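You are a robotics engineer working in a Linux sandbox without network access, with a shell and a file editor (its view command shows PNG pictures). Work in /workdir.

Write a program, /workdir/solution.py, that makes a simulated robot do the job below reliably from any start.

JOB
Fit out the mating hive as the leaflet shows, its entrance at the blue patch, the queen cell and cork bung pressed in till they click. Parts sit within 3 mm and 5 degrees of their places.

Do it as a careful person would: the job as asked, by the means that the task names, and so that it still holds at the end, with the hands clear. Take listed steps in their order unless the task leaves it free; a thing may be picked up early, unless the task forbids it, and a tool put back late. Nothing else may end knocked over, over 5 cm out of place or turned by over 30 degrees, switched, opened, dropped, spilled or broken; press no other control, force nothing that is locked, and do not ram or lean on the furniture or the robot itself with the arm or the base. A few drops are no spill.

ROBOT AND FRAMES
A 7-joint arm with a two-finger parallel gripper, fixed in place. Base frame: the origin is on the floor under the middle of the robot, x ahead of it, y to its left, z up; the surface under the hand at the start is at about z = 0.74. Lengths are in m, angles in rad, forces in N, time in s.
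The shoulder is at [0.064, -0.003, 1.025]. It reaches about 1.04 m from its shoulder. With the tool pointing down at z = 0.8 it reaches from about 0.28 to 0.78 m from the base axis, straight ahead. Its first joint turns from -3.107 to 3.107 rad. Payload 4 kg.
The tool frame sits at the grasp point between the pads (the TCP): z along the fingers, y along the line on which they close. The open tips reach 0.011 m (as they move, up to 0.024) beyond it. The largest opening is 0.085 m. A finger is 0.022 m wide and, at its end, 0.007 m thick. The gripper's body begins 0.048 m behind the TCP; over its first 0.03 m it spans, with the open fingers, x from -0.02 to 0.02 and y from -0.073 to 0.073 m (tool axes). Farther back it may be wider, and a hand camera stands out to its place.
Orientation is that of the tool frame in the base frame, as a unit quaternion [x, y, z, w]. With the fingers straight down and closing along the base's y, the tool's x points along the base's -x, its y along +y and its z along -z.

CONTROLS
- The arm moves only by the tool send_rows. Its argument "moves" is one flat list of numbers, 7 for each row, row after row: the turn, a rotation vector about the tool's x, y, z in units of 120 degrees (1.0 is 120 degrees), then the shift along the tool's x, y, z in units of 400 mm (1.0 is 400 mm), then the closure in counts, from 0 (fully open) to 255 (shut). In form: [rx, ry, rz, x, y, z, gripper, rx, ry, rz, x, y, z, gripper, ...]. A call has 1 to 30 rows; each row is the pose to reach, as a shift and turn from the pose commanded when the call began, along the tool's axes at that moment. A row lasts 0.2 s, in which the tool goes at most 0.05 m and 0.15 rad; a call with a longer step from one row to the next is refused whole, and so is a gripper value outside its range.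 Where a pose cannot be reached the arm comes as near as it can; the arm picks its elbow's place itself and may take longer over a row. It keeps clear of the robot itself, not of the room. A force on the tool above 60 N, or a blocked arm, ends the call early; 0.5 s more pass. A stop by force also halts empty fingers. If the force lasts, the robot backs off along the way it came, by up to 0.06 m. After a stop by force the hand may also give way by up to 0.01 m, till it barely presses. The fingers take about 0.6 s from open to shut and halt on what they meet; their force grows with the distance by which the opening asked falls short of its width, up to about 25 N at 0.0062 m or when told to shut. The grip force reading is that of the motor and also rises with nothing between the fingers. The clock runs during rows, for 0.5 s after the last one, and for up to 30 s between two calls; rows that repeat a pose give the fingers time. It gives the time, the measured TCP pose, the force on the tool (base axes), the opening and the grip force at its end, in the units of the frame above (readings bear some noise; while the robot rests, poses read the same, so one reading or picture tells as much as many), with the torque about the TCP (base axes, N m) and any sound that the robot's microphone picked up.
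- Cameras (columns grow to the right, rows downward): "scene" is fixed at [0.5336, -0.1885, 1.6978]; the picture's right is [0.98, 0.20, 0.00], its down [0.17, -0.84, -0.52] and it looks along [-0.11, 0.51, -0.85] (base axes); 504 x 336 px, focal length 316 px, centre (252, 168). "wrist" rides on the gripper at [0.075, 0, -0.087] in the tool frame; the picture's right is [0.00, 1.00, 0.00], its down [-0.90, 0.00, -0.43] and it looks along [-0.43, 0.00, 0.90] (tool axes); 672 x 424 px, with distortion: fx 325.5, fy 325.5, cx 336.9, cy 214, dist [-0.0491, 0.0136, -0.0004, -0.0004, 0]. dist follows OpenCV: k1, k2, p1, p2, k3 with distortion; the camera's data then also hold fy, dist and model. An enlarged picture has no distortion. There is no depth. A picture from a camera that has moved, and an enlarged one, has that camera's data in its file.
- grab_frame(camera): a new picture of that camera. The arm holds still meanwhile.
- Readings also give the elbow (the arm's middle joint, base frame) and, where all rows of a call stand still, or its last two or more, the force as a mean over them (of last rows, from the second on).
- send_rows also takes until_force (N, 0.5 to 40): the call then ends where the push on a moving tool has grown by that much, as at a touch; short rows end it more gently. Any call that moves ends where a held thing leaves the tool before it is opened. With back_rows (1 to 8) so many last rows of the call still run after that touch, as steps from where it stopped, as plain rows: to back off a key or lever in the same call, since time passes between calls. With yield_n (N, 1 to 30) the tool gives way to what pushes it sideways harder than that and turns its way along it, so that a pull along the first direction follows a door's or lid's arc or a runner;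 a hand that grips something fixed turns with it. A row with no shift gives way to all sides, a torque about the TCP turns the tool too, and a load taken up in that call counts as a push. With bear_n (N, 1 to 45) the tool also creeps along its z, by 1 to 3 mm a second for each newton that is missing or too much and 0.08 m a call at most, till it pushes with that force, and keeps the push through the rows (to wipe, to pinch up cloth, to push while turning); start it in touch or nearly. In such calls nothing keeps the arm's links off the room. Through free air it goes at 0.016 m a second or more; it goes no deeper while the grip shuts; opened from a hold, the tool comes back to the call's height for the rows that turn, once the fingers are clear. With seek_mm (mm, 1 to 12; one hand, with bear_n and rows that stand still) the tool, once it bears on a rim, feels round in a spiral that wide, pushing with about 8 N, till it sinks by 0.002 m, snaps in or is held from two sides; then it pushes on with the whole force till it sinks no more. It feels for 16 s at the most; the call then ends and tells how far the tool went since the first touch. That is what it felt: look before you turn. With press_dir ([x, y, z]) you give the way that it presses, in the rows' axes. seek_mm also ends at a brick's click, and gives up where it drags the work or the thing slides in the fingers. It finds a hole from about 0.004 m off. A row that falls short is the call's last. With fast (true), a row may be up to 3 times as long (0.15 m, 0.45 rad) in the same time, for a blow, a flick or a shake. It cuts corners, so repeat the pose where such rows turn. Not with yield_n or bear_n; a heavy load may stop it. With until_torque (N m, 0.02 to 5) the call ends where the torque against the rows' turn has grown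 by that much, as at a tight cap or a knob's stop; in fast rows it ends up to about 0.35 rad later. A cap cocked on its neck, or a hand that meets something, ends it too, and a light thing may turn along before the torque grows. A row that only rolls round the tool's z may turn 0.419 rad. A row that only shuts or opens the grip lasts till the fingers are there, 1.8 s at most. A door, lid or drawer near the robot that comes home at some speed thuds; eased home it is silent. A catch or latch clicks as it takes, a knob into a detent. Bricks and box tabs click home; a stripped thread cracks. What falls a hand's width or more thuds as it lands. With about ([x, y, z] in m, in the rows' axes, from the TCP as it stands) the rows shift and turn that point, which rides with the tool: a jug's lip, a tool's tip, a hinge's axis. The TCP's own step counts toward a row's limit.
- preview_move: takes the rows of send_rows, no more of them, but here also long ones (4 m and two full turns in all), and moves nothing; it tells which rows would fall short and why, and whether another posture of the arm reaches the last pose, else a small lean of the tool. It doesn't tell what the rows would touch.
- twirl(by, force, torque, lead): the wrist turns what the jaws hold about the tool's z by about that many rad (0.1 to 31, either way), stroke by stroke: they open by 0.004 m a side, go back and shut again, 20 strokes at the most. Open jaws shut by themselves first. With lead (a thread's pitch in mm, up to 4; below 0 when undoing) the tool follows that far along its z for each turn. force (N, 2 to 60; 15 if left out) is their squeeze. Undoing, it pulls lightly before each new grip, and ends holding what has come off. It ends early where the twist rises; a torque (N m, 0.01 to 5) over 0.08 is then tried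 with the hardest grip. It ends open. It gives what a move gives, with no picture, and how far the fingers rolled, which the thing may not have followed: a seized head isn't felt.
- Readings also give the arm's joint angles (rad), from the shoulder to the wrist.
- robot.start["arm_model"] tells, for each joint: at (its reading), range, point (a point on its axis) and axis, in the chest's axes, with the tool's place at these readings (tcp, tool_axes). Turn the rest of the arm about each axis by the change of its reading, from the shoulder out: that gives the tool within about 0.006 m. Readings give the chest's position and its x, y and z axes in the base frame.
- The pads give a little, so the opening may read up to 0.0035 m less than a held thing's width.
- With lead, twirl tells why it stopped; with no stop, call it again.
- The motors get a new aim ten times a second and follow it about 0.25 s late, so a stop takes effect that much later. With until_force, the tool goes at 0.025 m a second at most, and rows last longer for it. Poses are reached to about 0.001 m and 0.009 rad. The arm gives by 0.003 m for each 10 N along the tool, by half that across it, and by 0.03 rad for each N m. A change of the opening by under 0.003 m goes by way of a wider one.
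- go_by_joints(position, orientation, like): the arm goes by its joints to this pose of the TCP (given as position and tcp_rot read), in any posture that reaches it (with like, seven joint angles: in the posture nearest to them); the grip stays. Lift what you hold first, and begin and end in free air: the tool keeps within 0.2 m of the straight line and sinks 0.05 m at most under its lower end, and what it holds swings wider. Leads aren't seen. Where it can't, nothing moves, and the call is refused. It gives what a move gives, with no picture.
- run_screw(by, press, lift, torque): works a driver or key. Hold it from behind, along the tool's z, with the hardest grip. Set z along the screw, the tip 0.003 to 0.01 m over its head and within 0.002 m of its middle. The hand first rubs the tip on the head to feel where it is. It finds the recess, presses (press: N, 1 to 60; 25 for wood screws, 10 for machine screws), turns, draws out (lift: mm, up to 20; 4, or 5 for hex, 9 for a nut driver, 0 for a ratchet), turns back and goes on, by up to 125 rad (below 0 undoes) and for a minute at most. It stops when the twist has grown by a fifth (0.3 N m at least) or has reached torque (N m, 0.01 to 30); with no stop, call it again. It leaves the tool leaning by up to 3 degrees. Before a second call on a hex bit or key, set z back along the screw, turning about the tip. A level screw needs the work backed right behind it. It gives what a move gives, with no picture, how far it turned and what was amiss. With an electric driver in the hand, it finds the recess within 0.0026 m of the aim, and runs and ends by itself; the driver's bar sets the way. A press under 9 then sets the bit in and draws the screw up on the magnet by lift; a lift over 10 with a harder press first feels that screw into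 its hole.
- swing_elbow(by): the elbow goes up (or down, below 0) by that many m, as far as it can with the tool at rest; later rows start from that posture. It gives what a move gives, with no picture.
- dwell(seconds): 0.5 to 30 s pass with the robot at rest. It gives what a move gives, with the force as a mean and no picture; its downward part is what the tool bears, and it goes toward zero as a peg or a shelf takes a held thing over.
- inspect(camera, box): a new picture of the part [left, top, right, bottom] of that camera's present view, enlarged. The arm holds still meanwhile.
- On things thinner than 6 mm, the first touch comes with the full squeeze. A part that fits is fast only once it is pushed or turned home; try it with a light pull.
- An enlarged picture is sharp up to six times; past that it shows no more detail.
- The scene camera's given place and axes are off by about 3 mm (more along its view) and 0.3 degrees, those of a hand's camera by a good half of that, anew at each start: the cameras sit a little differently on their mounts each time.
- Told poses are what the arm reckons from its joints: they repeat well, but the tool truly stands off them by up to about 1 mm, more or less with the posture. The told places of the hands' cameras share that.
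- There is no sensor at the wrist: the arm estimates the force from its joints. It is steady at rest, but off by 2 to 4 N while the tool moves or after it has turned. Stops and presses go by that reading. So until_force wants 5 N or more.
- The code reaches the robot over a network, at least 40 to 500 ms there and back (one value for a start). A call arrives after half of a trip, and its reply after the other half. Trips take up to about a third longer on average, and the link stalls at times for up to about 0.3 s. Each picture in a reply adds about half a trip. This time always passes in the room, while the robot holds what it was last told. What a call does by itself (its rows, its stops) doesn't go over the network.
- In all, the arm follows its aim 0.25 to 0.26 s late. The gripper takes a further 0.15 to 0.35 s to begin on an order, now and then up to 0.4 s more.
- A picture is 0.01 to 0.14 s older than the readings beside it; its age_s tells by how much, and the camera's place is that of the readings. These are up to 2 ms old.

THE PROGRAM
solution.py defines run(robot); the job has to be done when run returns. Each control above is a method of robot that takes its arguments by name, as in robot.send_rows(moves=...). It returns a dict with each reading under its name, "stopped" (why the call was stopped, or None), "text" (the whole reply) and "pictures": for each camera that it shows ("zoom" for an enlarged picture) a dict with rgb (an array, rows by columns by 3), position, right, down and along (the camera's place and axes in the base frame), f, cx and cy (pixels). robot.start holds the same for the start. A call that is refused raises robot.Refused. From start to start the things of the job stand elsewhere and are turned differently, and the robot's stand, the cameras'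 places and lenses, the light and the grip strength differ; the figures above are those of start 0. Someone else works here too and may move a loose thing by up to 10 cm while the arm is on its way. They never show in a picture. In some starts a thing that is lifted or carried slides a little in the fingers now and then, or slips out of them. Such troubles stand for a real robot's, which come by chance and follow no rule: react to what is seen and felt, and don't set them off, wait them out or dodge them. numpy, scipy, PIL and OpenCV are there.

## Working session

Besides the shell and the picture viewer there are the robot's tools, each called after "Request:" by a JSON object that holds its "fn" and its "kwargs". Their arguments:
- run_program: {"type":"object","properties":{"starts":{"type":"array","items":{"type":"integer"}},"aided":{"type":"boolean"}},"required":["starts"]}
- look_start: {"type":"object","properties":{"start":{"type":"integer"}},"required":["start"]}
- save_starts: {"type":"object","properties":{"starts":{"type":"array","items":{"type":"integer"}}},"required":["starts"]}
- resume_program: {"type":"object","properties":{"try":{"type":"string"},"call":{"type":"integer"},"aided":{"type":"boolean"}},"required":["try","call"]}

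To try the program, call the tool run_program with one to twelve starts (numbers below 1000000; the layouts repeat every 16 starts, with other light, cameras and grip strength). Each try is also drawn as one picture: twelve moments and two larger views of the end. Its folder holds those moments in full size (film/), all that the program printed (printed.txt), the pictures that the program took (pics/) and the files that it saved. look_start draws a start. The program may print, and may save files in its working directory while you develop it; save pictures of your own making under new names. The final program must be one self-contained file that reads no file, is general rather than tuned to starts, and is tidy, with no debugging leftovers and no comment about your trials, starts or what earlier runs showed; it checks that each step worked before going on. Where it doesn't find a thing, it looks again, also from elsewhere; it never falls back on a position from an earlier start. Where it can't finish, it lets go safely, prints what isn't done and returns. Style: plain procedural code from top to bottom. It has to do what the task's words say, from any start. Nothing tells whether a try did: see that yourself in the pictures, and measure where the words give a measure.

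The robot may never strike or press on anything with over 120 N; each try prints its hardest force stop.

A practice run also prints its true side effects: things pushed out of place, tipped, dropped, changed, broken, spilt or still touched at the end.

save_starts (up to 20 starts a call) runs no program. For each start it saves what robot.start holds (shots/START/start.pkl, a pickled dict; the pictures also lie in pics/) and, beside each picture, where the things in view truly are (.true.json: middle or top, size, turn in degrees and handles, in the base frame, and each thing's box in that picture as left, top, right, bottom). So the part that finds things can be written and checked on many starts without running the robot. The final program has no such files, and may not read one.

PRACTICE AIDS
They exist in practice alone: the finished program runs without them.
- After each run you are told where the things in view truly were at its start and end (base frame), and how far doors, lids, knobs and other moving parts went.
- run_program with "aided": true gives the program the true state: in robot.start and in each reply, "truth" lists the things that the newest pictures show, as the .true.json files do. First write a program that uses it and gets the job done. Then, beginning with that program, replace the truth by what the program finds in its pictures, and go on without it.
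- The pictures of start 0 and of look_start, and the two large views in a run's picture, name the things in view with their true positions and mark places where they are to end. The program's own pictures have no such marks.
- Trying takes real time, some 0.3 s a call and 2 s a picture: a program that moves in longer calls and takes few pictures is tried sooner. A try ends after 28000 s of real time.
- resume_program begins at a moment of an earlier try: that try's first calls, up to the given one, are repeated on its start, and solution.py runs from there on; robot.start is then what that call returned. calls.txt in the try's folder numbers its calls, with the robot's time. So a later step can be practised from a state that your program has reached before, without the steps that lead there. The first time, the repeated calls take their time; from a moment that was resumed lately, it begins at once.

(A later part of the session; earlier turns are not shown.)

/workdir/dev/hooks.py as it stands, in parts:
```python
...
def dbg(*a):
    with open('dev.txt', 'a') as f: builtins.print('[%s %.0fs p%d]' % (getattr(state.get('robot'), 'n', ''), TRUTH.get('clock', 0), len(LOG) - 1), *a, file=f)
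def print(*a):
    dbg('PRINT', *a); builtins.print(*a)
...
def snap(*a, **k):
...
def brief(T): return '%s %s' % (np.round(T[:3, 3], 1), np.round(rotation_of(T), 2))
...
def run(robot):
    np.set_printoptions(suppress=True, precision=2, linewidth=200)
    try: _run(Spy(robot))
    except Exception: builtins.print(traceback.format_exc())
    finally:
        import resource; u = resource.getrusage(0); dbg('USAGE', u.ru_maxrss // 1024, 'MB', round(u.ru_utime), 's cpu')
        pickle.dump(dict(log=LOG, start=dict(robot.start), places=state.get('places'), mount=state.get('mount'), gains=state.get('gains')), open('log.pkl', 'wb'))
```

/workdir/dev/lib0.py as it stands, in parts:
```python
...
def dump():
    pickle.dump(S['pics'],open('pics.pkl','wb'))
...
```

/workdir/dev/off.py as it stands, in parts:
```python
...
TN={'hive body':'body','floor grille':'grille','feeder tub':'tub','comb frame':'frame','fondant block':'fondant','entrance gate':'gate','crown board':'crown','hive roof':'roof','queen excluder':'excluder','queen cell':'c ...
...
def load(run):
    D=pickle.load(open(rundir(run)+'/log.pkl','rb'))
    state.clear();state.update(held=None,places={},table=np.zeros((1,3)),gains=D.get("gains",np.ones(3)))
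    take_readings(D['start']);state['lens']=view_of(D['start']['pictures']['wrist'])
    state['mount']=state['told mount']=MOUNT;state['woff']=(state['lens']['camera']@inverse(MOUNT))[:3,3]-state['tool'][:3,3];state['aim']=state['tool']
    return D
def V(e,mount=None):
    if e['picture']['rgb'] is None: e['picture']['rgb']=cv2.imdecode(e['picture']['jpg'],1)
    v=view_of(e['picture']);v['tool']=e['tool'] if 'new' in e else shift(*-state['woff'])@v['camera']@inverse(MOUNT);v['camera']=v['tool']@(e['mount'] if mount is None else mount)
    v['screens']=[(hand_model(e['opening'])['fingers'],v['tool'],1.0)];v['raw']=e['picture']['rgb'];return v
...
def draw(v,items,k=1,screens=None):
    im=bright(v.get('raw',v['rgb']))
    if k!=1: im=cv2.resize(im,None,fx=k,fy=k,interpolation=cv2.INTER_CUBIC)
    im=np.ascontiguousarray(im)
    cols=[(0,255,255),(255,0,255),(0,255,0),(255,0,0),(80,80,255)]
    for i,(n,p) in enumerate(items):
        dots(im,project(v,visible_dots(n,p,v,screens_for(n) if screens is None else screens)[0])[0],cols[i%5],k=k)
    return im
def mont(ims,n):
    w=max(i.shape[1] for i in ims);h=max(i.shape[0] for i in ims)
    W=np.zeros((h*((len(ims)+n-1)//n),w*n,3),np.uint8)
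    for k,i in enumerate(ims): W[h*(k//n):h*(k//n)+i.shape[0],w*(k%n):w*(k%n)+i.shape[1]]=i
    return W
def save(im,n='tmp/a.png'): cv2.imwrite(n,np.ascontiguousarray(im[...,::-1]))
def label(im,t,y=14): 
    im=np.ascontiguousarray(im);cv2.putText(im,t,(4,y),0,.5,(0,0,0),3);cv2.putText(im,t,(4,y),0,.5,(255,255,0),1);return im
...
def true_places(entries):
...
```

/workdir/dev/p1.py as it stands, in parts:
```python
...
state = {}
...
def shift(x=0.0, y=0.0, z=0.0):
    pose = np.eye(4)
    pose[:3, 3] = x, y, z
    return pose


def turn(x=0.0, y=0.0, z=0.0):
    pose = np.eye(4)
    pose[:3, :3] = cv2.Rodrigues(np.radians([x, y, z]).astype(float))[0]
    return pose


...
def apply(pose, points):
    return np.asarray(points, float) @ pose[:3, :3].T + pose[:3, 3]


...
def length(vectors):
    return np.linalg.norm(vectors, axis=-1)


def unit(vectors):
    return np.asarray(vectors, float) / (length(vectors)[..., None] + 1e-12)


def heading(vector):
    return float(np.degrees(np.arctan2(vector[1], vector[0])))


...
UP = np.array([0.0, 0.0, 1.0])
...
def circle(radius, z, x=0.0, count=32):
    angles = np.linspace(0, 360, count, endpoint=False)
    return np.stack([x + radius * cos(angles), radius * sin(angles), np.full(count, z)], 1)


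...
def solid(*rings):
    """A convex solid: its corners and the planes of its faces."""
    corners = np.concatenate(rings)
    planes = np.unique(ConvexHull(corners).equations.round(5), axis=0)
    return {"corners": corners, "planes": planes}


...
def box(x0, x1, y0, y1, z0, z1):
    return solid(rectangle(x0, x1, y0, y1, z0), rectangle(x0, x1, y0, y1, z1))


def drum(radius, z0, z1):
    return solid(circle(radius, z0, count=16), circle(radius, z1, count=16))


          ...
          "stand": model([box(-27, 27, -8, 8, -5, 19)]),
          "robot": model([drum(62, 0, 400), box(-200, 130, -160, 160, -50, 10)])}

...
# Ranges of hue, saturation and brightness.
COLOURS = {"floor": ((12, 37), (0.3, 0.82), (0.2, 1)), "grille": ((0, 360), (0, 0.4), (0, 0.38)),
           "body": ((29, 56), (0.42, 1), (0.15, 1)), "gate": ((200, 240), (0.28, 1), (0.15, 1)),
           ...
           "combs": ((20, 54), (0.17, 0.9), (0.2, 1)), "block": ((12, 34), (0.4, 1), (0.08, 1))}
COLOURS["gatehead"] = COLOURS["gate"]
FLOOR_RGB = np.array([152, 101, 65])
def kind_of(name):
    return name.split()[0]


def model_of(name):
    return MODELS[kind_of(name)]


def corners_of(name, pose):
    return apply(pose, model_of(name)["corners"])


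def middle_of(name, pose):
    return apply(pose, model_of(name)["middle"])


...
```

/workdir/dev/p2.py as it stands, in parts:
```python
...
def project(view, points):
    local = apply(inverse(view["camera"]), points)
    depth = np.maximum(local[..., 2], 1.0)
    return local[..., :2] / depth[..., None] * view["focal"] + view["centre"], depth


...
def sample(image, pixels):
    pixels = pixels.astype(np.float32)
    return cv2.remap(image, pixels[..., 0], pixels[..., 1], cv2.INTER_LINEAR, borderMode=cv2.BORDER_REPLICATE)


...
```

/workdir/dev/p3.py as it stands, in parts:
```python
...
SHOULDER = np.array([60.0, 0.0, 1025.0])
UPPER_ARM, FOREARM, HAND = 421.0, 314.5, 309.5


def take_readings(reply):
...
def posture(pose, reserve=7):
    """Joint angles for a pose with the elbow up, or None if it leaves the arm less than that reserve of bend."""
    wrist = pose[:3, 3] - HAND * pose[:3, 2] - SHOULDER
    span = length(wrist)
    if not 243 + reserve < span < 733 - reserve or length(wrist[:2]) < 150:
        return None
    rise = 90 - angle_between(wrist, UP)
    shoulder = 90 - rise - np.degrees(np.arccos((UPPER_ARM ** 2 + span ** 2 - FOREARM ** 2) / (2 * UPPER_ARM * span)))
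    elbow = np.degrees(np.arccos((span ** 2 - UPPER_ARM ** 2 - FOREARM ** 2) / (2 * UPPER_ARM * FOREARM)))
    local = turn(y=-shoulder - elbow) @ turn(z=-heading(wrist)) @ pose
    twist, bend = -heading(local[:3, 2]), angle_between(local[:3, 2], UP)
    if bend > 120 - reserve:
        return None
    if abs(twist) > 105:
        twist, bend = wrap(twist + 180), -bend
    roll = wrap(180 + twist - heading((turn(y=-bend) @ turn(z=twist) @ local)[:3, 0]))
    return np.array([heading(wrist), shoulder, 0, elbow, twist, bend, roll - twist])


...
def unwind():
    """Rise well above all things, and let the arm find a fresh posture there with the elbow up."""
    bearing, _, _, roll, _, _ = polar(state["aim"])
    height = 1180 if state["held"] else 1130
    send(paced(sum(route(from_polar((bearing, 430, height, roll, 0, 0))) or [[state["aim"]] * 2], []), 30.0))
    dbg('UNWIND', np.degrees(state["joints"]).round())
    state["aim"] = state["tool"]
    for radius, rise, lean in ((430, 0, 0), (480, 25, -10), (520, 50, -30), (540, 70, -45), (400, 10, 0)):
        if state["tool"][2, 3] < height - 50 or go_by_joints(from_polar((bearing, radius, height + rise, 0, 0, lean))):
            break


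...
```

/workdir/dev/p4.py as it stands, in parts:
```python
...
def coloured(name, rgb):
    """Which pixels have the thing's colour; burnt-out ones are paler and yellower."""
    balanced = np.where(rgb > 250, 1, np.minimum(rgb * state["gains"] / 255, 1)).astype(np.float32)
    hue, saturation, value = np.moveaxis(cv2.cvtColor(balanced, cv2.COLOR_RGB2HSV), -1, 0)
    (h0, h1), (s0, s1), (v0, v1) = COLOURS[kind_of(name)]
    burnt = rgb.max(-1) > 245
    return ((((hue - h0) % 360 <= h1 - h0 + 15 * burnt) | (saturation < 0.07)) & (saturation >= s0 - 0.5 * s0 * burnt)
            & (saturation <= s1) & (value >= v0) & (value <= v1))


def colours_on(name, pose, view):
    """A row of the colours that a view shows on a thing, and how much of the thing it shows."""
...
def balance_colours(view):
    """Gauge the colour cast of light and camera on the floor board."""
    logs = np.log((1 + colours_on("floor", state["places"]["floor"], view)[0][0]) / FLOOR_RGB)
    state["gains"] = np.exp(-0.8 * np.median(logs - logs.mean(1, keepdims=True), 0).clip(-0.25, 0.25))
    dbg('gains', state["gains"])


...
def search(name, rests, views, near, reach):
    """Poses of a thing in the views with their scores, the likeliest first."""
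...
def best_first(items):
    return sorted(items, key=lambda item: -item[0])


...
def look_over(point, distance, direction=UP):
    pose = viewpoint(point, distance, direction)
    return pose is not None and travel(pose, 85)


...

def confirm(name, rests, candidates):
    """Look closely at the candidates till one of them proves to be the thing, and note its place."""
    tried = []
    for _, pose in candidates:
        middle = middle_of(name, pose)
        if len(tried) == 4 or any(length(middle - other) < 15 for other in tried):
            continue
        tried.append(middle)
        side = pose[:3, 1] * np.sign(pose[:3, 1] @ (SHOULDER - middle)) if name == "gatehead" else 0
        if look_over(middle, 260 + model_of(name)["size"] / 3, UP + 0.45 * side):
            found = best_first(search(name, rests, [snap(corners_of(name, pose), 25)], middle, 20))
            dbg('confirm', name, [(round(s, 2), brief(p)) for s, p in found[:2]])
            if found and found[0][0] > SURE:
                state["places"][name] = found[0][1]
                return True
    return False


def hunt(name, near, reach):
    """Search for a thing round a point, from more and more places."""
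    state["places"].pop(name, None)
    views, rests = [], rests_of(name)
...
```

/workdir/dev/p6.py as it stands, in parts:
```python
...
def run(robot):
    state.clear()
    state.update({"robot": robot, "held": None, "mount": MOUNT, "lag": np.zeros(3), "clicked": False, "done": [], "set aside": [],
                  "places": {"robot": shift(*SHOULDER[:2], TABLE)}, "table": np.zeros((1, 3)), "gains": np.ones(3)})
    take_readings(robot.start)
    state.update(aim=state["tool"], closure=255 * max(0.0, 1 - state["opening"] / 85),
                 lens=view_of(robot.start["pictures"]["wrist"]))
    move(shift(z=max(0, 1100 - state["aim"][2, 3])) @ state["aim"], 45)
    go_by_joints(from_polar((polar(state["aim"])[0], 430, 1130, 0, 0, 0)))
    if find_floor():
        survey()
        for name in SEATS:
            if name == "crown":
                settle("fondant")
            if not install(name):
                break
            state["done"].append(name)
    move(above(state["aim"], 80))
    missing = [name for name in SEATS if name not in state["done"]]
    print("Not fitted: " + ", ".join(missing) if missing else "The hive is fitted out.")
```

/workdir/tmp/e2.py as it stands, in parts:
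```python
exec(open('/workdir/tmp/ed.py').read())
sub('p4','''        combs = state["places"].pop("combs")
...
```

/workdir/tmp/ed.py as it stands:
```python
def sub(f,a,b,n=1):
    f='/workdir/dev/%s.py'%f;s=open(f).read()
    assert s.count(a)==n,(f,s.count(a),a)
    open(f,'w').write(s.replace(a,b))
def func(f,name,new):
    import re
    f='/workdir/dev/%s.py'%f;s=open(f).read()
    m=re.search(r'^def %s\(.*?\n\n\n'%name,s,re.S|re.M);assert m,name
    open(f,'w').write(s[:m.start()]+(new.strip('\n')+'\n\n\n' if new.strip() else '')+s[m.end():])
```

```bash
cd /workdir; ls shots | wc -l; ls shots/5000 shots/5000/pics; cat dev/p2.py; cat tmp/ed.py
```

```text
36
shots/5000:
pics
start.pkl

shots/5000/pics:
000_scene.json
000_scene.png
000_scene.true.json
000_wrist.json
000_wrist.png
000_wrist.true.json
# ---------------------------------------------------------------- pictures

MOUNT = shift(75, 0, -87) @ turn(y=-25.5) @ turn(z=90)


def view_of(picture):
    """A picture without distortion, with the pose that its camera is told to have."""
    rgb, focal = np.ascontiguousarray(picture["rgb"]), picture["f"]
    centre = np.array([picture["cx"], picture["cy"]]) - 0.5
    if picture.get("dist") is not None:
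        lens = np.array([[focal, 0, centre[0]], [0, focal, centre[1]], [0, 0, 1]])
        rgb = cv2.undistort(rgb, lens, np.array(picture["dist"], float))
    told = shift(*(np.array(picture["position"]) * 1000))
    told[:3, :3] = Rotation.from_matrix(np.array([picture["right"], picture["down"], picture["along"]]).T).as_matrix()
    smooth = cv2.GaussianBlur(rgb.astype(np.float32), (0, 0), 0.8)
    return {"rgb": smooth, "focal": focal, "centre": centre, "size": np.array(rgb.shape[1::-1]),
            "camera": told, "screens": []}


def project(view, points):
    local = apply(inverse(view["camera"]), points)
    depth = np.maximum(local[..., 2], 1.0)
    return local[..., :2] / depth[..., None] * view["focal"] + view["centre"], depth


def in_frame(view, pixels, border=4):
    return ((pixels > border) & (pixels < view["size"] - 1 - border)).all(-1)


def sample(image, pixels):
    pixels = pixels.astype(np.float32)
    return cv2.remap(image, pixels[..., 0], pixels[..., 1], cv2.INTER_LINEAR, borderMode=cv2.BORDER_REPLICATE)


def enlarged(camera, lens, points, margin):
    """A new picture of a camera, enlarged round the given points if there are any."""
    size, half, middle = lens["size"], lens["size"] / 2, lens["size"] / 2
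    if points is not None:
        pixels, depth = project(lens, points)
        spare = (margin * lens["focal"] / depth)[:, None]
        low, high = (pixels - spare).min(0).clip(0, size), (pixels + spare).max(0).clip(0, size)
        half = size / 2 * np.clip(((high - low) / size).max(), 0.22, 1.0)
        middle = np.clip((low + high) / 2, half, size - half)
    corners = [int(round(value)) for value in (*(middle - half), *(middle + half))]
    return view_of(state["robot"].inspect(camera=camera, box=corners)["pictures"]["zoom"])


def snap(points=None, margin=12.0):
    """A picture from the hand, once it is at rest."""
    order("dwell", seconds=0.5)
    view = enlarged("wrist", dict(state["lens"], camera=state["tool"] @ state["mount"]), points, margin)
    state["tool"][:3, :3] = (view["camera"] @ inverse(MOUNT))[:3, :3]
    view["tool"] = state["tool"]
    view["camera"] = view["tool"] @ state["mount"]
    view["screens"] = [(hand_model(state["opening"])["fingers"], view["tool"], 1.0)]
    return view


def screens_for(name):
    return [(model_of(other), pose, -0.4) for other, pose in state["places"].items() if other != name]


def visible_dots(name, pose, view, screens):
    """The points on a thing's edges that the view shows, the edges' directions, and how clearly they should show."""
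    shape, eye = model_of(name), view["camera"][:3, 3]
    local_eye = apply(inverse(pose), eye)
    points, ways = shape["near dots" if view["focal"] > 2 * length(local_eye - shape["middle"]) else "dots"]
    for radius, z0, z1 in shape["barrels"]:
        if length(local_eye[:2]) > 2 * radius:
            spread = np.degrees(np.arccos(radius / length(local_eye[:2])))
            sides = [[(radius * cos(a), radius * sin(a), z) for z in (z0, z1)]
                     for a in (heading(local_eye) - spread, heading(local_eye) + spread)]
            more = dotted(sides, shape["spacing"])
            points, ways = np.concatenate([points, more[0]]), np.concatenate([ways, more[1]])
    points, ways = apply(pose, points), ways @ pose[:3, :3].T
    keep = in_frame(view, project(view, points)[0]) & (length(np.cross(ways, unit(points - eye))) > 0.1)
    points, ways = points[keep], ways[keep]
    keep = ~hidden(eye, points, [(shape, pose, -0.4)] + view["screens"] + screens)
    points, ways, weights = points[keep], ways[keep], np.ones(keep.sum())
    if shape["plain"]:
        aside = 0.5 * unit(np.cross(ways, points - eye))
        beyond = eye + 4 * (np.r_[points + aside, points - aside] - eye)
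        left, right = hidden(eye, beyond, [(shape, pose, 0.0)]).reshape(2, -1)
        weights[left & right] = 0.35
        ways[right] *= -1
    return points, ways, weights


def edge_profiles(name, view, points, ways, weights, pivot, spread, reach):
    """Look for edges across each model edge, and tell how the pose moves it."""
    pixels, depth = project(view, points)
    step = project(view, points + 0.1 * ways)[0] - pixels
    along = unit(step)
    across = along[:, ::-1] * (1, -1)
    rays = (pixels - view["centre"]) / view["focal"]
    pull = np.c_[across, -(across * rays).sum(1)] * (view["focal"] / depth)[:, None] @ view["camera"][:3, :3].T
    twist = np.cross(points - pivot[:3, 3], pull) * np.pi / 180
    slopes = np.c_[pull @ pivot[:3, :3], twist @ pivot[:3, :3]] * spread
    half = int(np.clip(reach * np.percentile(length(slopes), 90) + 6, 6, 90))
    offsets = np.arange(-half - 2, half + 3, dtype=float)
    lines = pixels[:, None] + across[:, None] * offsets[None, :, None]
    strip = sum(sample(view["rgb"], lines + along[:, None] * k) for k in (-3, -1.5, 0, 1.5, 3)) / 5
    rise = length(strip[:, 2:] - strip[:, :-2])
    left, here, right = rise[:, :-2], rise[:, 1:-1], rise[:, 2:]
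    faint = 2.0 + 0.02 * strip[:, 2:-2].mean(2) + 1.2 * np.median(rise)
    strength = here ** 2 / (here ** 2 + faint ** 2) * ((here > left) & (here >= right)) * in_frame(view, lines[:, 2:-2], 2)
    if model_of(name)["plain"]:
        strength *= 0.35 + 0.65 * coloured(name, sample(view["rgb"], lines[:, 2:-2] + 3 * across[:, None]))
    exact = offsets[2:-2] + (0.5 * (left - right) / np.minimum(left - 2 * here + right, -1e-6)).clip(-0.5, 0.5)
    return {"slopes": slopes, "strength": strength, "exact": exact, "half": half,
            "scale": np.median(length(pull)), "share": weights * (length(step) * 10 / length(pull)).clip(0.3, 1)}


def balance(profiles):
    """Give more weight to the few edges that alone tell of some move, such as the ends of a thin part."""
    slopes = np.concatenate([found["slopes"] / found["scale"] for found in profiles])
    shares = np.concatenate([found["share"] for found in profiles])
    doubt = np.linalg.inv(slopes.T * shares @ slopes + 5 * np.eye(6))
    usual = np.average((slopes @ doubt * slopes).sum(1), weights=shares)
    for found in profiles:
        slopes = found["slopes"] / found["scale"]
        found["share"] *= ((slopes @ doubt * slopes).sum(1) / usual).clip(0.3, 12)


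def pull_to_edges(profiles, moves, home, blurs, trust):
    """Let trial moves of a pose slide to the nearest edges; gives moves, scores and the best one's firmness."""
    for blur in blurs:
        tables = []
        for found in profiles:
            sigma = max(0.7, blur * found["scale"])
            weight = gaussian_filter1d(found["strength"], sigma, axis=1, mode="constant")
            target = gaussian_filter1d(found["strength"] * found["exact"], sigma, axis=1, mode="constant")
            tables.append((sigma, weight * sigma * 2.507, target / (weight + 1e-9)))
        for _ in range(3):
            firmness = np.tile(np.eye(6), (len(moves), 1, 1))
            drift = np.tile(home, (len(moves), 1))
            matched = np.zeros(len(moves))
            for found, (sigma, weight, target) in zip(profiles, tables):
                slopes, rows = found["slopes"], np.arange(len(found["slopes"]))
                columns = np.rint(moves @ slopes.T + found["half"]).astype(int).clip(0, 2 * found["half"])
                near = weight[rows, columns]
                matched += near.clip(0, 1) @ found["share"]
                near = near / (near + 0.3) * found["share"] * trust / sigma ** 2
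                firmness += (near @ (slopes[:, :, None] * slopes[:, None]).reshape(-1, 36)).reshape(-1, 6, 6)
                drift += (near * target[rows, columns]) @ slopes
            moves = np.linalg.solve(firmness, drift[..., None])[..., 0]
    best = np.argmax(matched * trust * 3 - 0.5 * ((moves - home) ** 2).sum(1))
    return moves[best], matched[best] / sum(found["share"].sum() for found in profiles), firmness[best]


def fit(name, pose, views, spread, pivot=None, screens=None):
    """Fit a thing's edges to the views.

    spread is how far the pose may be off: along and about the axes of the pivot.
    Gives the pose, the share of its edges that were found, and its firmness.
    """
    spread = np.maximum(np.array(spread, float), 1e-3)
    shape = model_of(name)
    pivot = shift(*apply(pose, shape["middle"])) if pivot is None else pivot
    screens = screens_for(name) if screens is None else screens
    trust = shape["spacing"] / 20
    widest = max(spread[:3].max(), np.radians(spread[3:].max()) * shape["size"] / 2)
    starts = np.random.default_rng(0).normal(size=(80, 6)) * np.linspace(0, 1.6, 80)[:, None] ** 0.5
    total, support, firmness = np.zeros(6), 0.0, np.eye(6)
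    for moves, reach, first_blur in ((starts, 3.0, 0.3 * widest), (0.15 * starts[::4], 0.6, 0.05 * widest),
                                     (starts[:1], 0.1, 0.0)):
        dots = [(view, *visible_dots(name, pose, view, screens)) for view in views]
        profiles = [edge_profiles(name, *seen, pivot, spread, reach) for seen in dots if len(seen[1]) > 5]
        if not profiles:
            return pose, 0.0, firmness
        if shape["plain"]:
            balance(profiles)
        blurs = [first_blur * 0.6 ** k for k in range(8) if first_blur * 0.6 ** k > 0.3] + [0.25]
        move, support, firmness = pull_to_edges(profiles, moves, -total, blurs, trust)
        total = total + move
        moved = pivot @ shift(*(move * spread)[:3]) @ turn(*(move * spread)[3:])
        pose, pivot = moved @ inverse(pivot) @ pose, moved
    return pose, support, firmness / np.outer(spread, spread)


def solve_mount(views, hive):
    """The camera's true place on the hand and the hive's pose, from views of the pads and the floor board."""
    on_hand = [dict(view, camera=MOUNT, screens=[]) for view in views]
    pose, _, firmness = fit("pads", np.eye(4), on_hand, (2, 2, 3, 0.4, 0.4, 0.4), screens=[])
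    sightings = [("pads", np.eye(4), inverse(MOUNT) @ pose, np.linalg.inv(firmness))]
    for view in views:
        pose, support, firmness = fit("floor", hive, [view], (5, 5, 5, 1, 1, 1))
        if support > 0.5:
            doubt = np.linalg.inv(firmness) + np.diag([0.25, 0.25, 0.3, 0.15, 0.15, 0.05]) ** 2
            sightings.append(("floor", view["tool"], inverse(view["camera"]) @ pose, doubt))

    def poses(values):
        return MOUNT @ shift(*values[:3]) @ turn(*values[3:6]), shift(*values[6:9]) @ turn(z=values[9])

    def misfit(values):
        mount, floor = poses(values)
        errors = [values[:6] / (2, 2, 3, 0.15, 0.15, 0.15)]
        for name, tool, seen, doubt in sightings:
            middle = shift(*MODELS[name]["middle"])
            found, wanted = tool @ mount @ seen @ middle, floor @ middle if name == "floor" else middle
            error = np.r_[found[:3, 3] - wanted[:3, 3], rotation_of(found @ inverse(wanted))]
            errors.append(np.linalg.solve(np.linalg.cholesky(doubt), error))
        return np.concatenate(errors)

    first = np.r_[np.zeros(6), hive[:3, 3], heading(hive[:3, 0])]
    return poses(least_squares(misfit, first, loss="soft_l1", f_scale=2).x)


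def sub(f,a,b,n=1):
    f='/workdir/dev/%s.py'%f;s=open(f).read()
    assert s.count(a)==n,(f,s.count(a),a)
    open(f,'w').write(s.replace(a,b))
def func(f,name,new):
    import re
    f='/workdir/dev/%s.py'%f;s=open(f).read()
    m=re.search(r'^def %s\(.*?\n\n\n'%name,s,re.S|re.M);assert m,name
    open(f,'w').write(s[:m.start()]+(new.strip('\n')+'\n\n\n' if new.strip() else '')+s[m.end():])
```

Request:
{"fn": "save_starts", "kwargs": {"starts": [5020,5021,5022,5023,5024,5025,5026,5027,5028,5029,5030,5031,5032,5033,5034,5035,5036,5037,5038,5039]}}

```text
shots/5020: start.pkl, pics/000_scene.true.json, pics/000_wrist.true.json
shots/5021: start.pkl, pics/000_scene.true.json, pics/000_wrist.true.json
shots/5022: start.pkl, pics/000_scene.true.json, pics/000_wrist.true.json
shots/5023: start.pkl, pics/000_scene.true.json, pics/000_wrist.true.json
shots/5024: start.pkl, pics/000_scene.true.json, pics/000_wrist.true.json
shots/5025: start.pkl, pics/000_scene.true.json, pics/000_wrist.true.json
shots/5026: start.pkl, pics/000_scene.true.json, pics/000_wrist.true.json
shots/5027: start.pkl, pics/000_scene.true.json, pics/000_wrist.true.json
shots/5028: start.pkl, pics/000_scene.true.json, pics/000_wrist.true.json
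shots/5029: start.pkl, pics/000_scene.true.json, pics/000_wrist.true.json
shots/5030: start.pkl, pics/000_scene.true.json, pics/000_wrist.true.json
shots/5031: start.pkl, pics/000_scene.true.json, pics/000_wrist.true.json
shots/5032: start.pkl, pics/000_scene.true.json, pics/000_wrist.true.json
shots/5033: start.pkl, pics/000_scene.true.json, pics/000_wrist.true.json
shots/5034: start.pkl, pics/000_scene.true.json, pics/000_wrist.true.json
shots/5035: start.pkl, pics/000_scene.true.json, pics/000_wrist.true.json
shots/5036: start.pkl, pics/000_scene.true.json, pics/000_wrist.true.json
shots/5037: start.pkl, pics/000_scene.true.json, pics/000_wrist.true.json
shots/5038: start.pkl, pics/000_scene.true.json, pics/000_wrist.true.json
shots/5039: start.pkl, pics/000_scene.true.json, pics/000_wrist.true.json
```

Request:
{"fn": "save_starts", "kwargs": {"starts": [5040,5041,5042,5043,5044,5045,5046,5047,5048,5049,5050,5051,5052,5053,5054,5055,5056,5057,5058,5059]}}

```text
shots/5040: start.pkl, pics/000_scene.true.json, pics/000_wrist.true.json
shots/5041: start.pkl, pics/000_scene.true.json, pics/000_wrist.true.json
shots/5042: start.pkl, pics/000_scene.true.json, pics/000_wrist.true.json
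shots/5043: start.pkl, pics/000_scene.true.json, pics/000_wrist.true.json
shots/5044: start.pkl, pics/000_scene.true.json, pics/000_wrist.true.json
shots/5045: start.pkl, pics/000_scene.true.json, pics/000_wrist.true.json
shots/5046: start.pkl, pics/000_scene.true.json, pics/000_wrist.true.json
shots/5047: start.pkl, pics/000_scene.true.json, pics/000_wrist.true.json
shots/5048: start.pkl, pics/000_scene.true.json, pics/000_wrist.true.json
shots/5049: start.pkl, pics/000_scene.true.json, pics/000_wrist.true.json
shots/5050: start.pkl, pics/000_scene.true.json, pics/000_wrist.true.json
shots/5051: start.pkl, pics/000_scene.true.json, pics/000_wrist.true.json
shots/5052: start.pkl, pics/000_scene.true.json, pics/000_wrist.true.json
shots/5053: start.pkl, pics/000_scene.true.json, pics/000_wrist.true.json
shots/5054: start.pkl, pics/000_scene.true.json, pics/000_wrist.true.json
shots/5055: start.pkl, pics/000_scene.true.json, pics/000_wrist.true.json
shots/5056: start.pkl, pics/000_scene.true.json, pics/000_wrist.true.json
shots/5057: start.pkl, pics/000_scene.true.json, pics/000_wrist.true.json
shots/5058: start.pkl, pics/000_scene.true.json, pics/000_wrist.true.json
shots/5059: start.pkl, pics/000_scene.true.json, pics/000_wrist.true.json
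```

Request:
{"fn": "save_starts", "kwargs": {"starts": [5060,5061,5062,5063,5064,5065,5066,5067,5068,5069,5070,5071,5072,5073,5074,5075,5076,5077,5078,5079]}}

```text
shots/5060: start.pkl, pics/000_scene.true.json, pics/000_wrist.true.json
shots/5061: start.pkl, pics/000_scene.true.json, pics/000_wrist.true.json
shots/5062: start.pkl, pics/000_scene.true.json, pics/000_wrist.true.json
shots/5063: start.pkl, pics/000_scene.true.json, pics/000_wrist.true.json
shots/5064: start.pkl, pics/000_scene.true.json, pics/000_wrist.true.json
shots/5065: start.pkl, pics/000_scene.true.json, pics/000_wrist.true.json
shots/5066: start.pkl, pics/000_scene.true.json, pics/000_wrist.true.json
shots/5067: start.pkl, pics/000_scene.true.json, pics/000_wrist.true.json
shots/5068: start.pkl, pics/000_scene.true.json, pics/000_wrist.true.json
shots/5069: start.pkl, pics/000_scene.true.json, pics/000_wrist.true.json
shots/5070: start.pkl, pics/000_scene.true.json, pics/000_wrist.true.json
shots/5071: start.pkl, pics/000_scene.true.json, pics/000_wrist.true.json
shots/5072: start.pkl, pics/000_scene.true.json, pics/000_wrist.true.json
shots/5073: start.pkl, pics/000_scene.true.json, pics/000_wrist.true.json
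shots/5074: start.pkl, pics/000_scene.true.json, pics/000_wrist.true.json
shots/5075: start.pkl, pics/000_scene.true.json, pics/000_wrist.true.json
shots/5076: start.pkl, pics/000_scene.true.json, pics/000_wrist.true.json
shots/5077: start.pkl, pics/000_scene.true.json, pics/000_wrist.true.json
shots/5078: start.pkl, pics/000_scene.true.json, pics/000_wrist.true.json
shots/5079: start.pkl, pics/000_scene.true.json, pics/000_wrist.true.json
```

Request:
{"fn": "save_starts", "kwargs": {"starts": [5080,5081,5082,5083,5084,5085,5086,5087,5088,5089,5090,5091,5092,5093,5094,5095,5096,5097,5098,5099]}}

```text
shots/5080: start.pkl, pics/000_scene.true.json, pics/000_wrist.true.json
shots/5081: start.pkl, pics/000_scene.true.json, pics/000_wrist.true.json
shots/5082: start.pkl, pics/000_scene.true.json, pics/000_wrist.true.json
shots/5083: start.pkl, pics/000_scene.true.json, pics/000_wrist.true.json
shots/5084: start.pkl, pics/000_scene.true.json, pics/000_wrist.true.json
shots/5085: start.pkl, pics/000_scene.true.json, pics/000_wrist.true.json
shots/5086: start.pkl, pics/000_scene.true.json, pics/000_wrist.true.json
shots/5087: start.pkl, pics/000_scene.true.json, pics/000_wrist.true.json
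shots/5088: start.pkl, pics/000_scene.true.json, pics/000_wrist.true.json
shots/5089: start.pkl, pics/000_scene.true.json, pics/000_wrist.true.json
shots/5090: start.pkl, pics/000_scene.true.json, pics/000_wrist.true.json
shots/5091: start.pkl, pics/000_scene.true.json, pics/000_wrist.true.json
shots/5092: start.pkl, pics/000_scene.true.json, pics/000_wrist.true.json
shots/5093: start.pkl, pics/000_scene.true.json, pics/000_wrist.true.json
shots/5094: start.pkl, pics/000_scene.true.json, pics/000_wrist.true.json
shots/5095: start.pkl, pics/000_scene.true.json, pics/000_wrist.true.json
shots/5096: start.pkl, pics/000_scene.true.json, pics/000_wrist.true.json
shots/5097: start.pkl, pics/000_scene.true.json, pics/000_wrist.true.json
shots/5098: start.pkl, pics/000_scene.true.json, pics/000_wrist.true.json
shots/5099: start.pkl, pics/000_scene.true.json, pics/000_wrist.true.json
```

```bash
cd /workdir; cat > tmp/light.py <<'E'
exec(open('/workdir/dev/off.py').read())
import json
rows=[]
for s in range(5000,5100):
    im=cv2.imread('shots/%d/pics/000_wrist.png'%s)[...,::-1]
    top=im[:250].reshape(-1,3).astype(float)
    g=cv2.cvtColor(np.ascontiguousarray(im),cv2.COLOR_RGB2GRAY).astype(np.float32)
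    fin=im[380:,20:120].reshape(-1,3).mean(0)+im[380:,-120:-20].reshape(-1,3).mean(0)
    rows.append((s,np.percentile(top.max(1),80),np.log(fin[0]/fin[2]),np.log(fin[1]**2/fin[0]/fin[2]),np.median(abs(g-cv2.GaussianBlur(g,(0,0),1)))/np.median(g),(top.min(1)>225).mean()))
R=np.array(rows)
pick=list(R[np.argsort(R[:,1])[:5],0])+list(R[np.argsort(-R[:,5]-R[:,1]/1e4)[:10],0])+list(R[np.argsort(R[:,2])[[0,1,-1,-2]],0])+list(R[np.argsort(R[:,3])[[0,-1]],0])+list(R[np.argsort(R[:,4])[[0,1,-1,-2]],0])
save(mont([label(cv2.resize(cv2.imread('shots/%d/pics/000_wrist.png'%s)[...,::-1],(268,170),interpolation=cv2.INTER_AREA),'%d'%s) for s in pick],5))
E
python3 tmp/light.py
```

```text
(no output)
```

View /workdir/tmp/a.png

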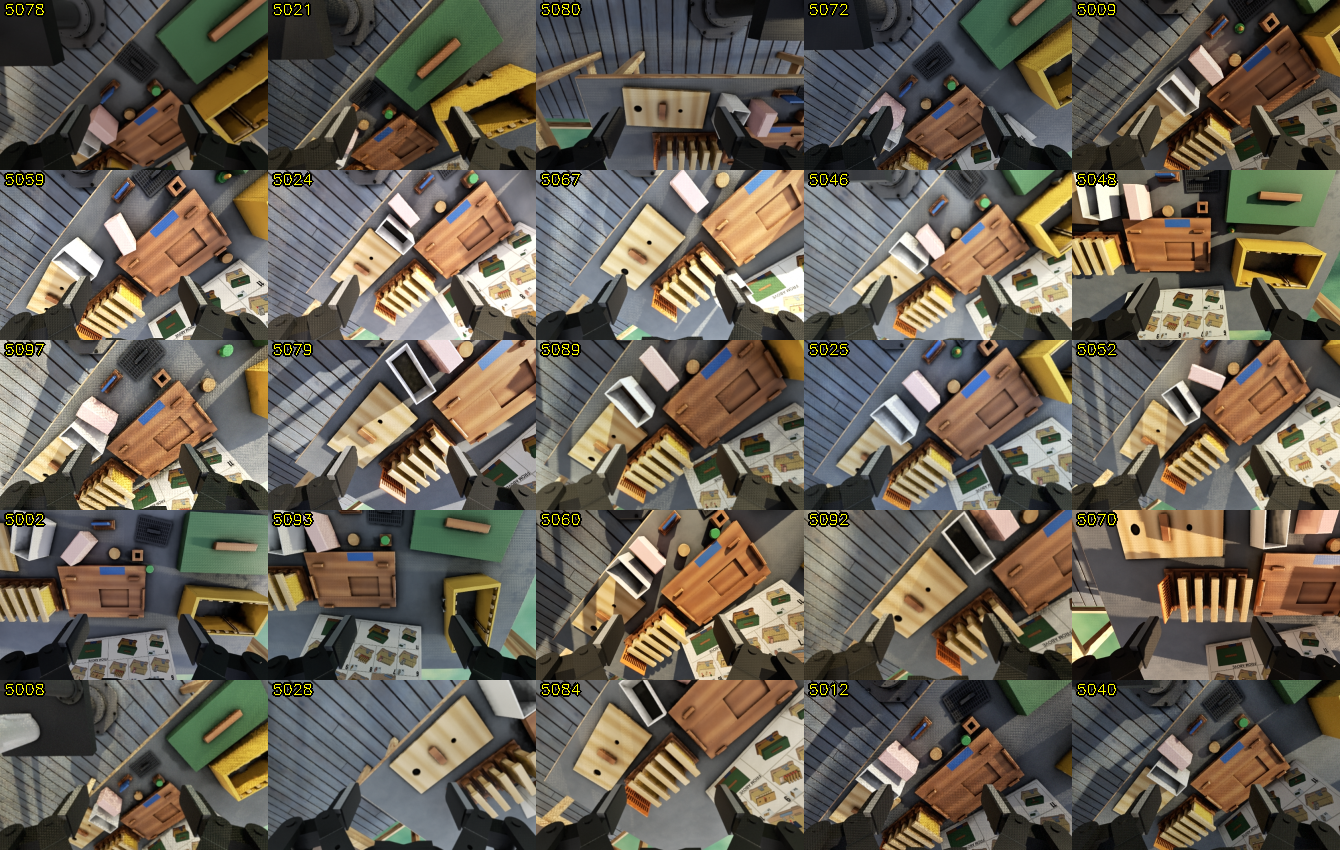

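```bash
cd /workdir; cat > tmp/share.py <<'E'
exec(open('/workdir/dev/off.py').read())
import collections
if not os.path.exists('tmp/close.pkl'):
    C=[]
    for r in sorted(glob.glob('runs/02[35679]_*')):
        D=load(r);L=D['log'];T=true_places([D['start']]+L[:12])
        if D.get('gains') is None:
            state['gains']=np.ones(3);state['places']={'floor':D['places']['floor']};dbg=lambda *a:0;balance_colours(V(L[3],D['mount']))
        for i,e in enumerate(L):
            if e['by'] in('confirm','take') and e['fits']:
                f=max(e['fits'],key=lambda f:f['support']*(f['views']==[i]));n=f['name']
                if f['support']<.55: continue
                v=V(e);state['places']=e['places']
                if kind_of(n) in TN.values() and not any(TN.get(t['name'])==kind_of(n) and length(np.array(t['centre'])*1000-middle_of(n,f['pose']))<7 for t in e['truth']): continue
                C.append((r,i,n,f['support'],colours_on(n,f['pose'],v)[0],state['gains']))
    pickle.dump(C,open('tmp/close.pkl','wb'))
C=pickle.load(open('tmp/close.pkl','rb'));R=collections.defaultdict(list)
for r,i,n,s,c,g in C:
    state['gains']=g
    if c.shape[1]>3: R[kind_of(n)].append((coloured(n,c).mean(),s,r[5:].replace('start',''),i,np.median(cv2.cvtColor(np.minimum(c*g/255,1).astype(np.float32),cv2.COLOR_RGB2HSV)[0],0)))
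for n,v in R.items():
    v.sort(key=lambda a:a[0]);print(n,len(v),' | '.join('%.2f/%.2f %s:%d %s'%a for a in v[:4]))
E
export OMP_NUM_THREADS=1 OPENBLAS_NUM_THREADS=1; time python3 tmp/share.py
```

```text
floor 54 0.00/0.93 023_91:5 [nan nan nan] | 0.90/0.89 027_132:1 [24.34  0.57  0.29] | 0.94/0.80 027_134:1 [23.94  0.58  0.45] | 0.94/0.87 027_137:1 [24.59  0.6   0.65]
body 101 0.00/0.64 023_91:15 [nan nan nan] | 0.00/0.61 023_91:30 [nan nan nan] | 0.69/0.70 023_84:11 [33.99  0.65  0.74] | 0.75/0.59 027_137:27 [45.56  0.62  0.78]
roof 92 0.00/0.90 023_91:16 [nan nan nan] | 0.00/0.83 023_91:90 [nan nan nan] | 0.82/0.80 027_132:114 [137.72   0.44   0.25] | 0.83/0.87 027_137:133 [122.55   0.35   0.46]
crown 94 0.00/0.91 023_91:17 [nan nan nan] | 0.00/0.80 023_91:78 [nan nan nan] | 0.73/0.79 027_137:118 [35.7   0.34  0.72] | 0.74/0.79 023_92:13 [32.6   0.38  0.96]
combs 56 0.00/0.80 023_91:18 [nan nan nan] | 0.81/0.59 025_114:14 [41.18  0.37  0.78] | 0.81/0.78 027_132:14 [37.4   0.44  0.46] | 0.84/0.70 027_143:14 [39.83  0.44  0.63]
tub 101 0.00/0.79 023_91:19 [nan nan nan] | 0.00/0.79 023_91:44 [nan nan nan] | 0.54/0.76 027_132:45 [167.72   0.06   0.33] | 0.55/0.68 027_137:43 [33.63  0.11  0.42]
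fondant 110 0.00/0.74 023_91:48 [nan nan nan] | 0.01/0.82 023_91:20 [nan nan nan] | 0.69/0.73 027_141:63 [43.04  0.13  1.  ] | 0.84/0.71 027_141:16 [44.34  0.1   1.  ]
gate 66 0.00/0.66 023_91:21 [nan nan nan] | 0.00/0.86 023_91:34 [nan nan nan] | 0.79/0.73 023_93:17 [219.02   0.62   0.33] | 0.81/0.61 023_87:17 [218.95   0.75   0.32]
grille 108 0.00/0.65 023_91:22 [nan nan nan] | 0.00/0.77 023_91:26 [nan nan nan] | 0.34/0.61 029_153:18 [15.59  0.17  0.44] | 0.51/0.55 029_153:36 [16.21  0.17  0.38]
bung 93 0.00/0.83 023_91:23 [nan nan nan] | 0.00/0.82 023_91:86 [nan nan nan] | 0.86/0.85 025_109:132 [31.27  0.6   0.67] | 0.90/0.87 026_125:152 [31.72  0.59  0.69]
cell 111 0.00/0.73 023_91:24 [nan nan nan] | 0.00/0.82 023_91:82 [nan nan nan] | 0.58/0.80 025_115:104 [119.26   0.54   0.43] | 0.59/0.77 027_131:142 [113.05   0.53   0.7 ]
block 19 0.65/0.89 026_114:21 [30.72  0.54  0.77] | 0.71/0.81 027_143:21 [25.87  0.54  0.38] | 0.72/0.90 026_122:21 [25.83  0.57  0.68] | 0.72/0.85 025_113:21 [25.75  0.57  0.54]
excluder 46 0.00/0.66 023_91:40 [nan nan nan] | 0.82/0.59 023_84:37 [29.36  0.71  0.95] | 0.83/0.66 027_141:54 [33.43  0.71  1.  ] | 0.88/0.79 026_121:39 [29.3   0.72  0.96]
frame 226 0.00/0.87 023_91:53 [nan nan nan] | 0.00/0.75 023_91:57 [nan nan nan] | 0.00/0.80 023_91:62 [nan nan nan] | 0.00/0.79 023_91:69 [nan nan nan]
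gatehead 42 0.99/0.90 025_114:22 [219.27   0.54   0.49] | 0.99/0.90 026_114:17 [218.96   0.54   0.47] | 0.99/0.94 026_120:17 [217.46   0.63   0.41] | 0.99/0.92 026_125:17 [217.46   0.59   0.4 ]
numpy/_core/fromnumeric.py:3860: RuntimeWarning: Mean of empty slice.
  return _methods._mean(a, axis=axis, dtype=dtype,
numpy/_core/_methods.py:136: RuntimeWarning: invalid value encountered in divide
  ret = um.true_divide(

real	0m22.643s
user	0m21.467s
sys	0m0.904s
```

```bash
cd /workdir; cat > tmp/share2.py <<'E'
exec(open('/workdir/dev/off.py').read())
C=[c for c in pickle.load(open('tmp/close.pkl','rb')) if '023_start91' not in c[0] and c[4].shape[1]>3]
F={r:np.median(np.log((1+c[0])/FLOOR_RGB).mean(1)) for r,i,n,s,c,g in C if n=='floor'}
print(np.sort(list(F.values())))
for ex in (0,.3,.5,.7):
  for name in('grille','tub','fondant'):
    v=np.array([np.percentile((c*g).max(2)*np.exp(-ex*F[r])/255,65 if name=='grille' else 35) for r,i,n,s,c,g in C if n==name and r in F]);v.sort()
    print(ex,name,v[:4],np.median(v).round(2),v[-4:],np.log(v).std().round(2))
E
python3 tmp/share2.py
```

```text
[-0.72 -0.43 -0.34 -0.27 -0.25 -0.24 -0.21 -0.2  -0.19 -0.16 -0.16 -0.1  -0.09 -0.08 -0.07 -0.07 -0.07 -0.07 -0.04 -0.03 -0.03 -0.03 -0.02 -0.02 -0.02 -0.02 -0.01  0.    0.02  0.04  0.04  0.04  0.05
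  0.06  0.07  0.07  0.08  0.08  0.12  0.12  0.14  0.15  0.19  0.19  0.19  0.21  0.23  0.23  0.24  0.25  0.3   0.32  0.49]
0 grille [0.08 0.08 0.11 0.12] 0.2 [0.32 0.35 0.41 0.49] 0.3
0 tub [0.28 0.3  0.32 0.34] 0.53 [0.75 0.77 0.78 0.82] 0.23
0 fondant [0.59 0.63 0.67 0.67] 0.87 [1.02 1.03 1.04 1.05] 0.12
0.3 grille [0.09 0.1  0.12 0.12] 0.2 [0.3  0.33 0.36 0.43] 0.25
0.3 tub [0.31 0.34 0.35 0.35] 0.53 [0.7  0.7  0.72 0.77] 0.2
0.3 fondant [0.64 0.68 0.68 0.71] 0.87 [1.   1.01 1.02 1.06] 0.09
0.5 grille [0.1  0.12 0.12 0.13] 0.2 [0.28 0.32 0.32 0.39] 0.22
0.5 tub [0.31 0.34 0.35 0.36] 0.51 [0.68 0.69 0.69 0.74] 0.18
0.5 fondant [0.65 0.67 0.69 0.73] 0.87 [1.   1.01 1.02 1.11] 0.09
0.7 grille [0.11 0.12 0.13 0.13] 0.2 [0.27 0.29 0.31 0.35] 0.2
0.7 tub [0.3  0.34 0.35 0.36] 0.51 [0.68 0.69 0.7  0.71] 0.17
0.7 fondant [0.65 0.66 0.69 0.71] 0.87 [1.06 1.09 1.11 1.15] 0.11
```

```bash
cd /workdir; cat > tmp/e1.py <<'E'
exec(open('/workdir/tmp/ed.py').read())
import re
s=open('dev/p1.py').read()
a=s.index('COLOURS = {');b=s.index('COLOURS["gatehead"]')
s=s[:a]+s[a:b].replace(', 1))',', 2))').replace('(0, 0.38)','(0, 0.42)').replace('(0.31, 2)','(0.29, 2)')+s[b:]
open('dev/p1.py','w').write(s)
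sub('p1','''def drum(radius, z0, z1):
    return solid(circle(radius, z0, count=16), circle(radius, z1, count=16))''','''def drum(radius, z0, z1, at=(0, 0, 0)):
    return solid(circle(radius, z0, count=16) + at, circle(radius, z1, count=16) + at)''')
sub('p1','''box(-200, 130, -160, 160, -50, 10)])}''','''box(-200, 130, -160, 160, -50, 10), drum(25, 0, 1000, (-120, 150, 0))])}''')
sub('p4','''(value >= v0) & (value <= v1))''','''(value >= v0 * state["light"]) & (value <= v1 * state["light"]))''')
sub('p4','''    """Gauge the colour cast of light and camera on the floor board."""''','''    """Gauge the brightness and colour cast of light and camera on the floor board."""''')
sub('p4','''    dbg('gains', state["gains"])''','''    state["light"] = np.exp(0.5 * np.median(logs.mean(1)))
    dbg('gains', state["gains"], state["light"])''')
sub('p6','''"gains": np.ones(3)})''','''"gains": np.ones(3), "light": 1.0})''')
sub('p3','''    if not 243 + reserve < span < 733 - reserve or length(wrist[:2]) < 150:''','''    if not 243 + reserve < span < 733 - reserve or length(wrist[:2]) < 150 or heading(wrist) > MAST_BEARING - reserve:''')
sub('p3','''UPPER_ARM, FOREARM, HAND = 421.0, 314.5, 309.5
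''','''UPPER_ARM, FOREARM, HAND = 421.0, 314.5, 309.5
MAST_BEARING = 102  # farther round, the forearm meets the mast on the robot's stand
''')
sub('p3','''    height = 1180 if state["held"] else 1130
''','''    bearing, height = min(bearing, 75), 1180 if state["held"] else 1130
''')
func('p4','confirm','''
def confirm(name, rests, candidates):
    """Look closely at the candidates, at doubtful ones from two sides, till one proves to be the thing.  Note its place."""
    tried = []
    for _, pose in candidates:
        middle = middle_of(name, pose)
        if len(tried) == 4 or any(length(middle - other) < 15 for other in tried):
            continue
        tried.append(middle)
        side = pose[:3, 1] * np.sign(pose[:3, 1] @ (SHOULDER - middle)) if name == "gatehead" else 0
        for aslant in (0, unit(np.cross(UP, SHOULDER - middle))):
            if look_over(middle, 260 + model_of(name)["size"] / 3, UP + 0.45 * (side + aslant)):
                found = best_first(search(name, rests, [snap(corners_of(name, pose), 25)], middle, 20))
                dbg('confirm', name, [(round(s, 2), brief(p)) for s, p in found[:2]])
                if not found or found[0][0] < 0.6 * SURE:
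                    break
                if found[0][0] > SURE:
                    state["places"][name] = found[0][1]
                    return True
    return False
''')
E
python3 tmp/e1.py; sed -i 's/gains=D.get("gains",np.ones(3)))/gains=D.get("gains",np.ones(3)),light=D.get("light",1.0),failures=[],done=[]);state["set aside"]=[]/' dev/off.py; sed -i "s/gains=state.get('gains'))/gains=state.get('gains'), light=state.get('light'), table=state.get('table'))/" dev/hooks.py; sed -i 's/table=np.zeros((1,3))/table=D.get("table",np.zeros((1,3)))/' dev/off.py; echo 'dbg=lambda *a:None' >> dev/off.py
cat > tmp/comb.py <<'E'
exec(open('/workdir/dev/off.py').read())
for r,i0,P in(('029_start157',80,shift(679.9,289.1,799.1)@turn(-138.06,57.37,62.57)),('029_start156',97,shift(318.,523.6,802.)@turn(94.01,-1.9,86.96))):
    D=load(r);vs=[V(e) for e in D['log'][i0:i0+9]];sg=np.sign(P[2,0])
    out=[]
    for x in np.arange(0,9,.5):
        pts=apply(P,np.stack(np.meshgrid([sg*x],np.arange(-25,25,.3),np.arange(20,55,.3)),-1)[:,0])
        S=np.array([sample(v['rgb'],project(v,pts)[0])[...,1] for v in vs]);S=np.array([s-cv2.GaussianBlur(s,(0,0),6) for s in S])
        out.append((x,round(float(S.mean(0).std()/S.std()),2)))
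    print(*['%.1f:%.2f'%o for o in out])
    state['places']=D['log'][i0]['places']
    if r.endswith('157'): ims=[draw(vs[k],[('frame',P)]) for k in(5,6)]
    else: ims+=[draw(vs[k],[('frame',P)]) for k in(5,7)]
save(mont(ims,2))
E
python3 tmp/comb.py
```

```text
0.0:0.34 0.5:0.36 1.0:0.38 1.5:0.41 2.0:0.44 2.5:0.48 3.0:0.53 3.5:0.61 4.0:0.70 4.5:0.79 5.0:0.88 5.5:0.93 6.0:0.92 6.5:0.85 7.0:0.76 7.5:0.66 8.0:0.57 8.5:0.50
0.0:0.38 0.5:0.37 1.0:0.38 1.5:0.39 2.0:0.42 2.5:0.45 3.0:0.48 3.5:0.54 4.0:0.61 4.5:0.71 5.0:0.81 5.5:0.91 6.0:0.96 6.5:0.94 7.0:0.87 7.5:0.79 8.0:0.70 8.5:0.63
```

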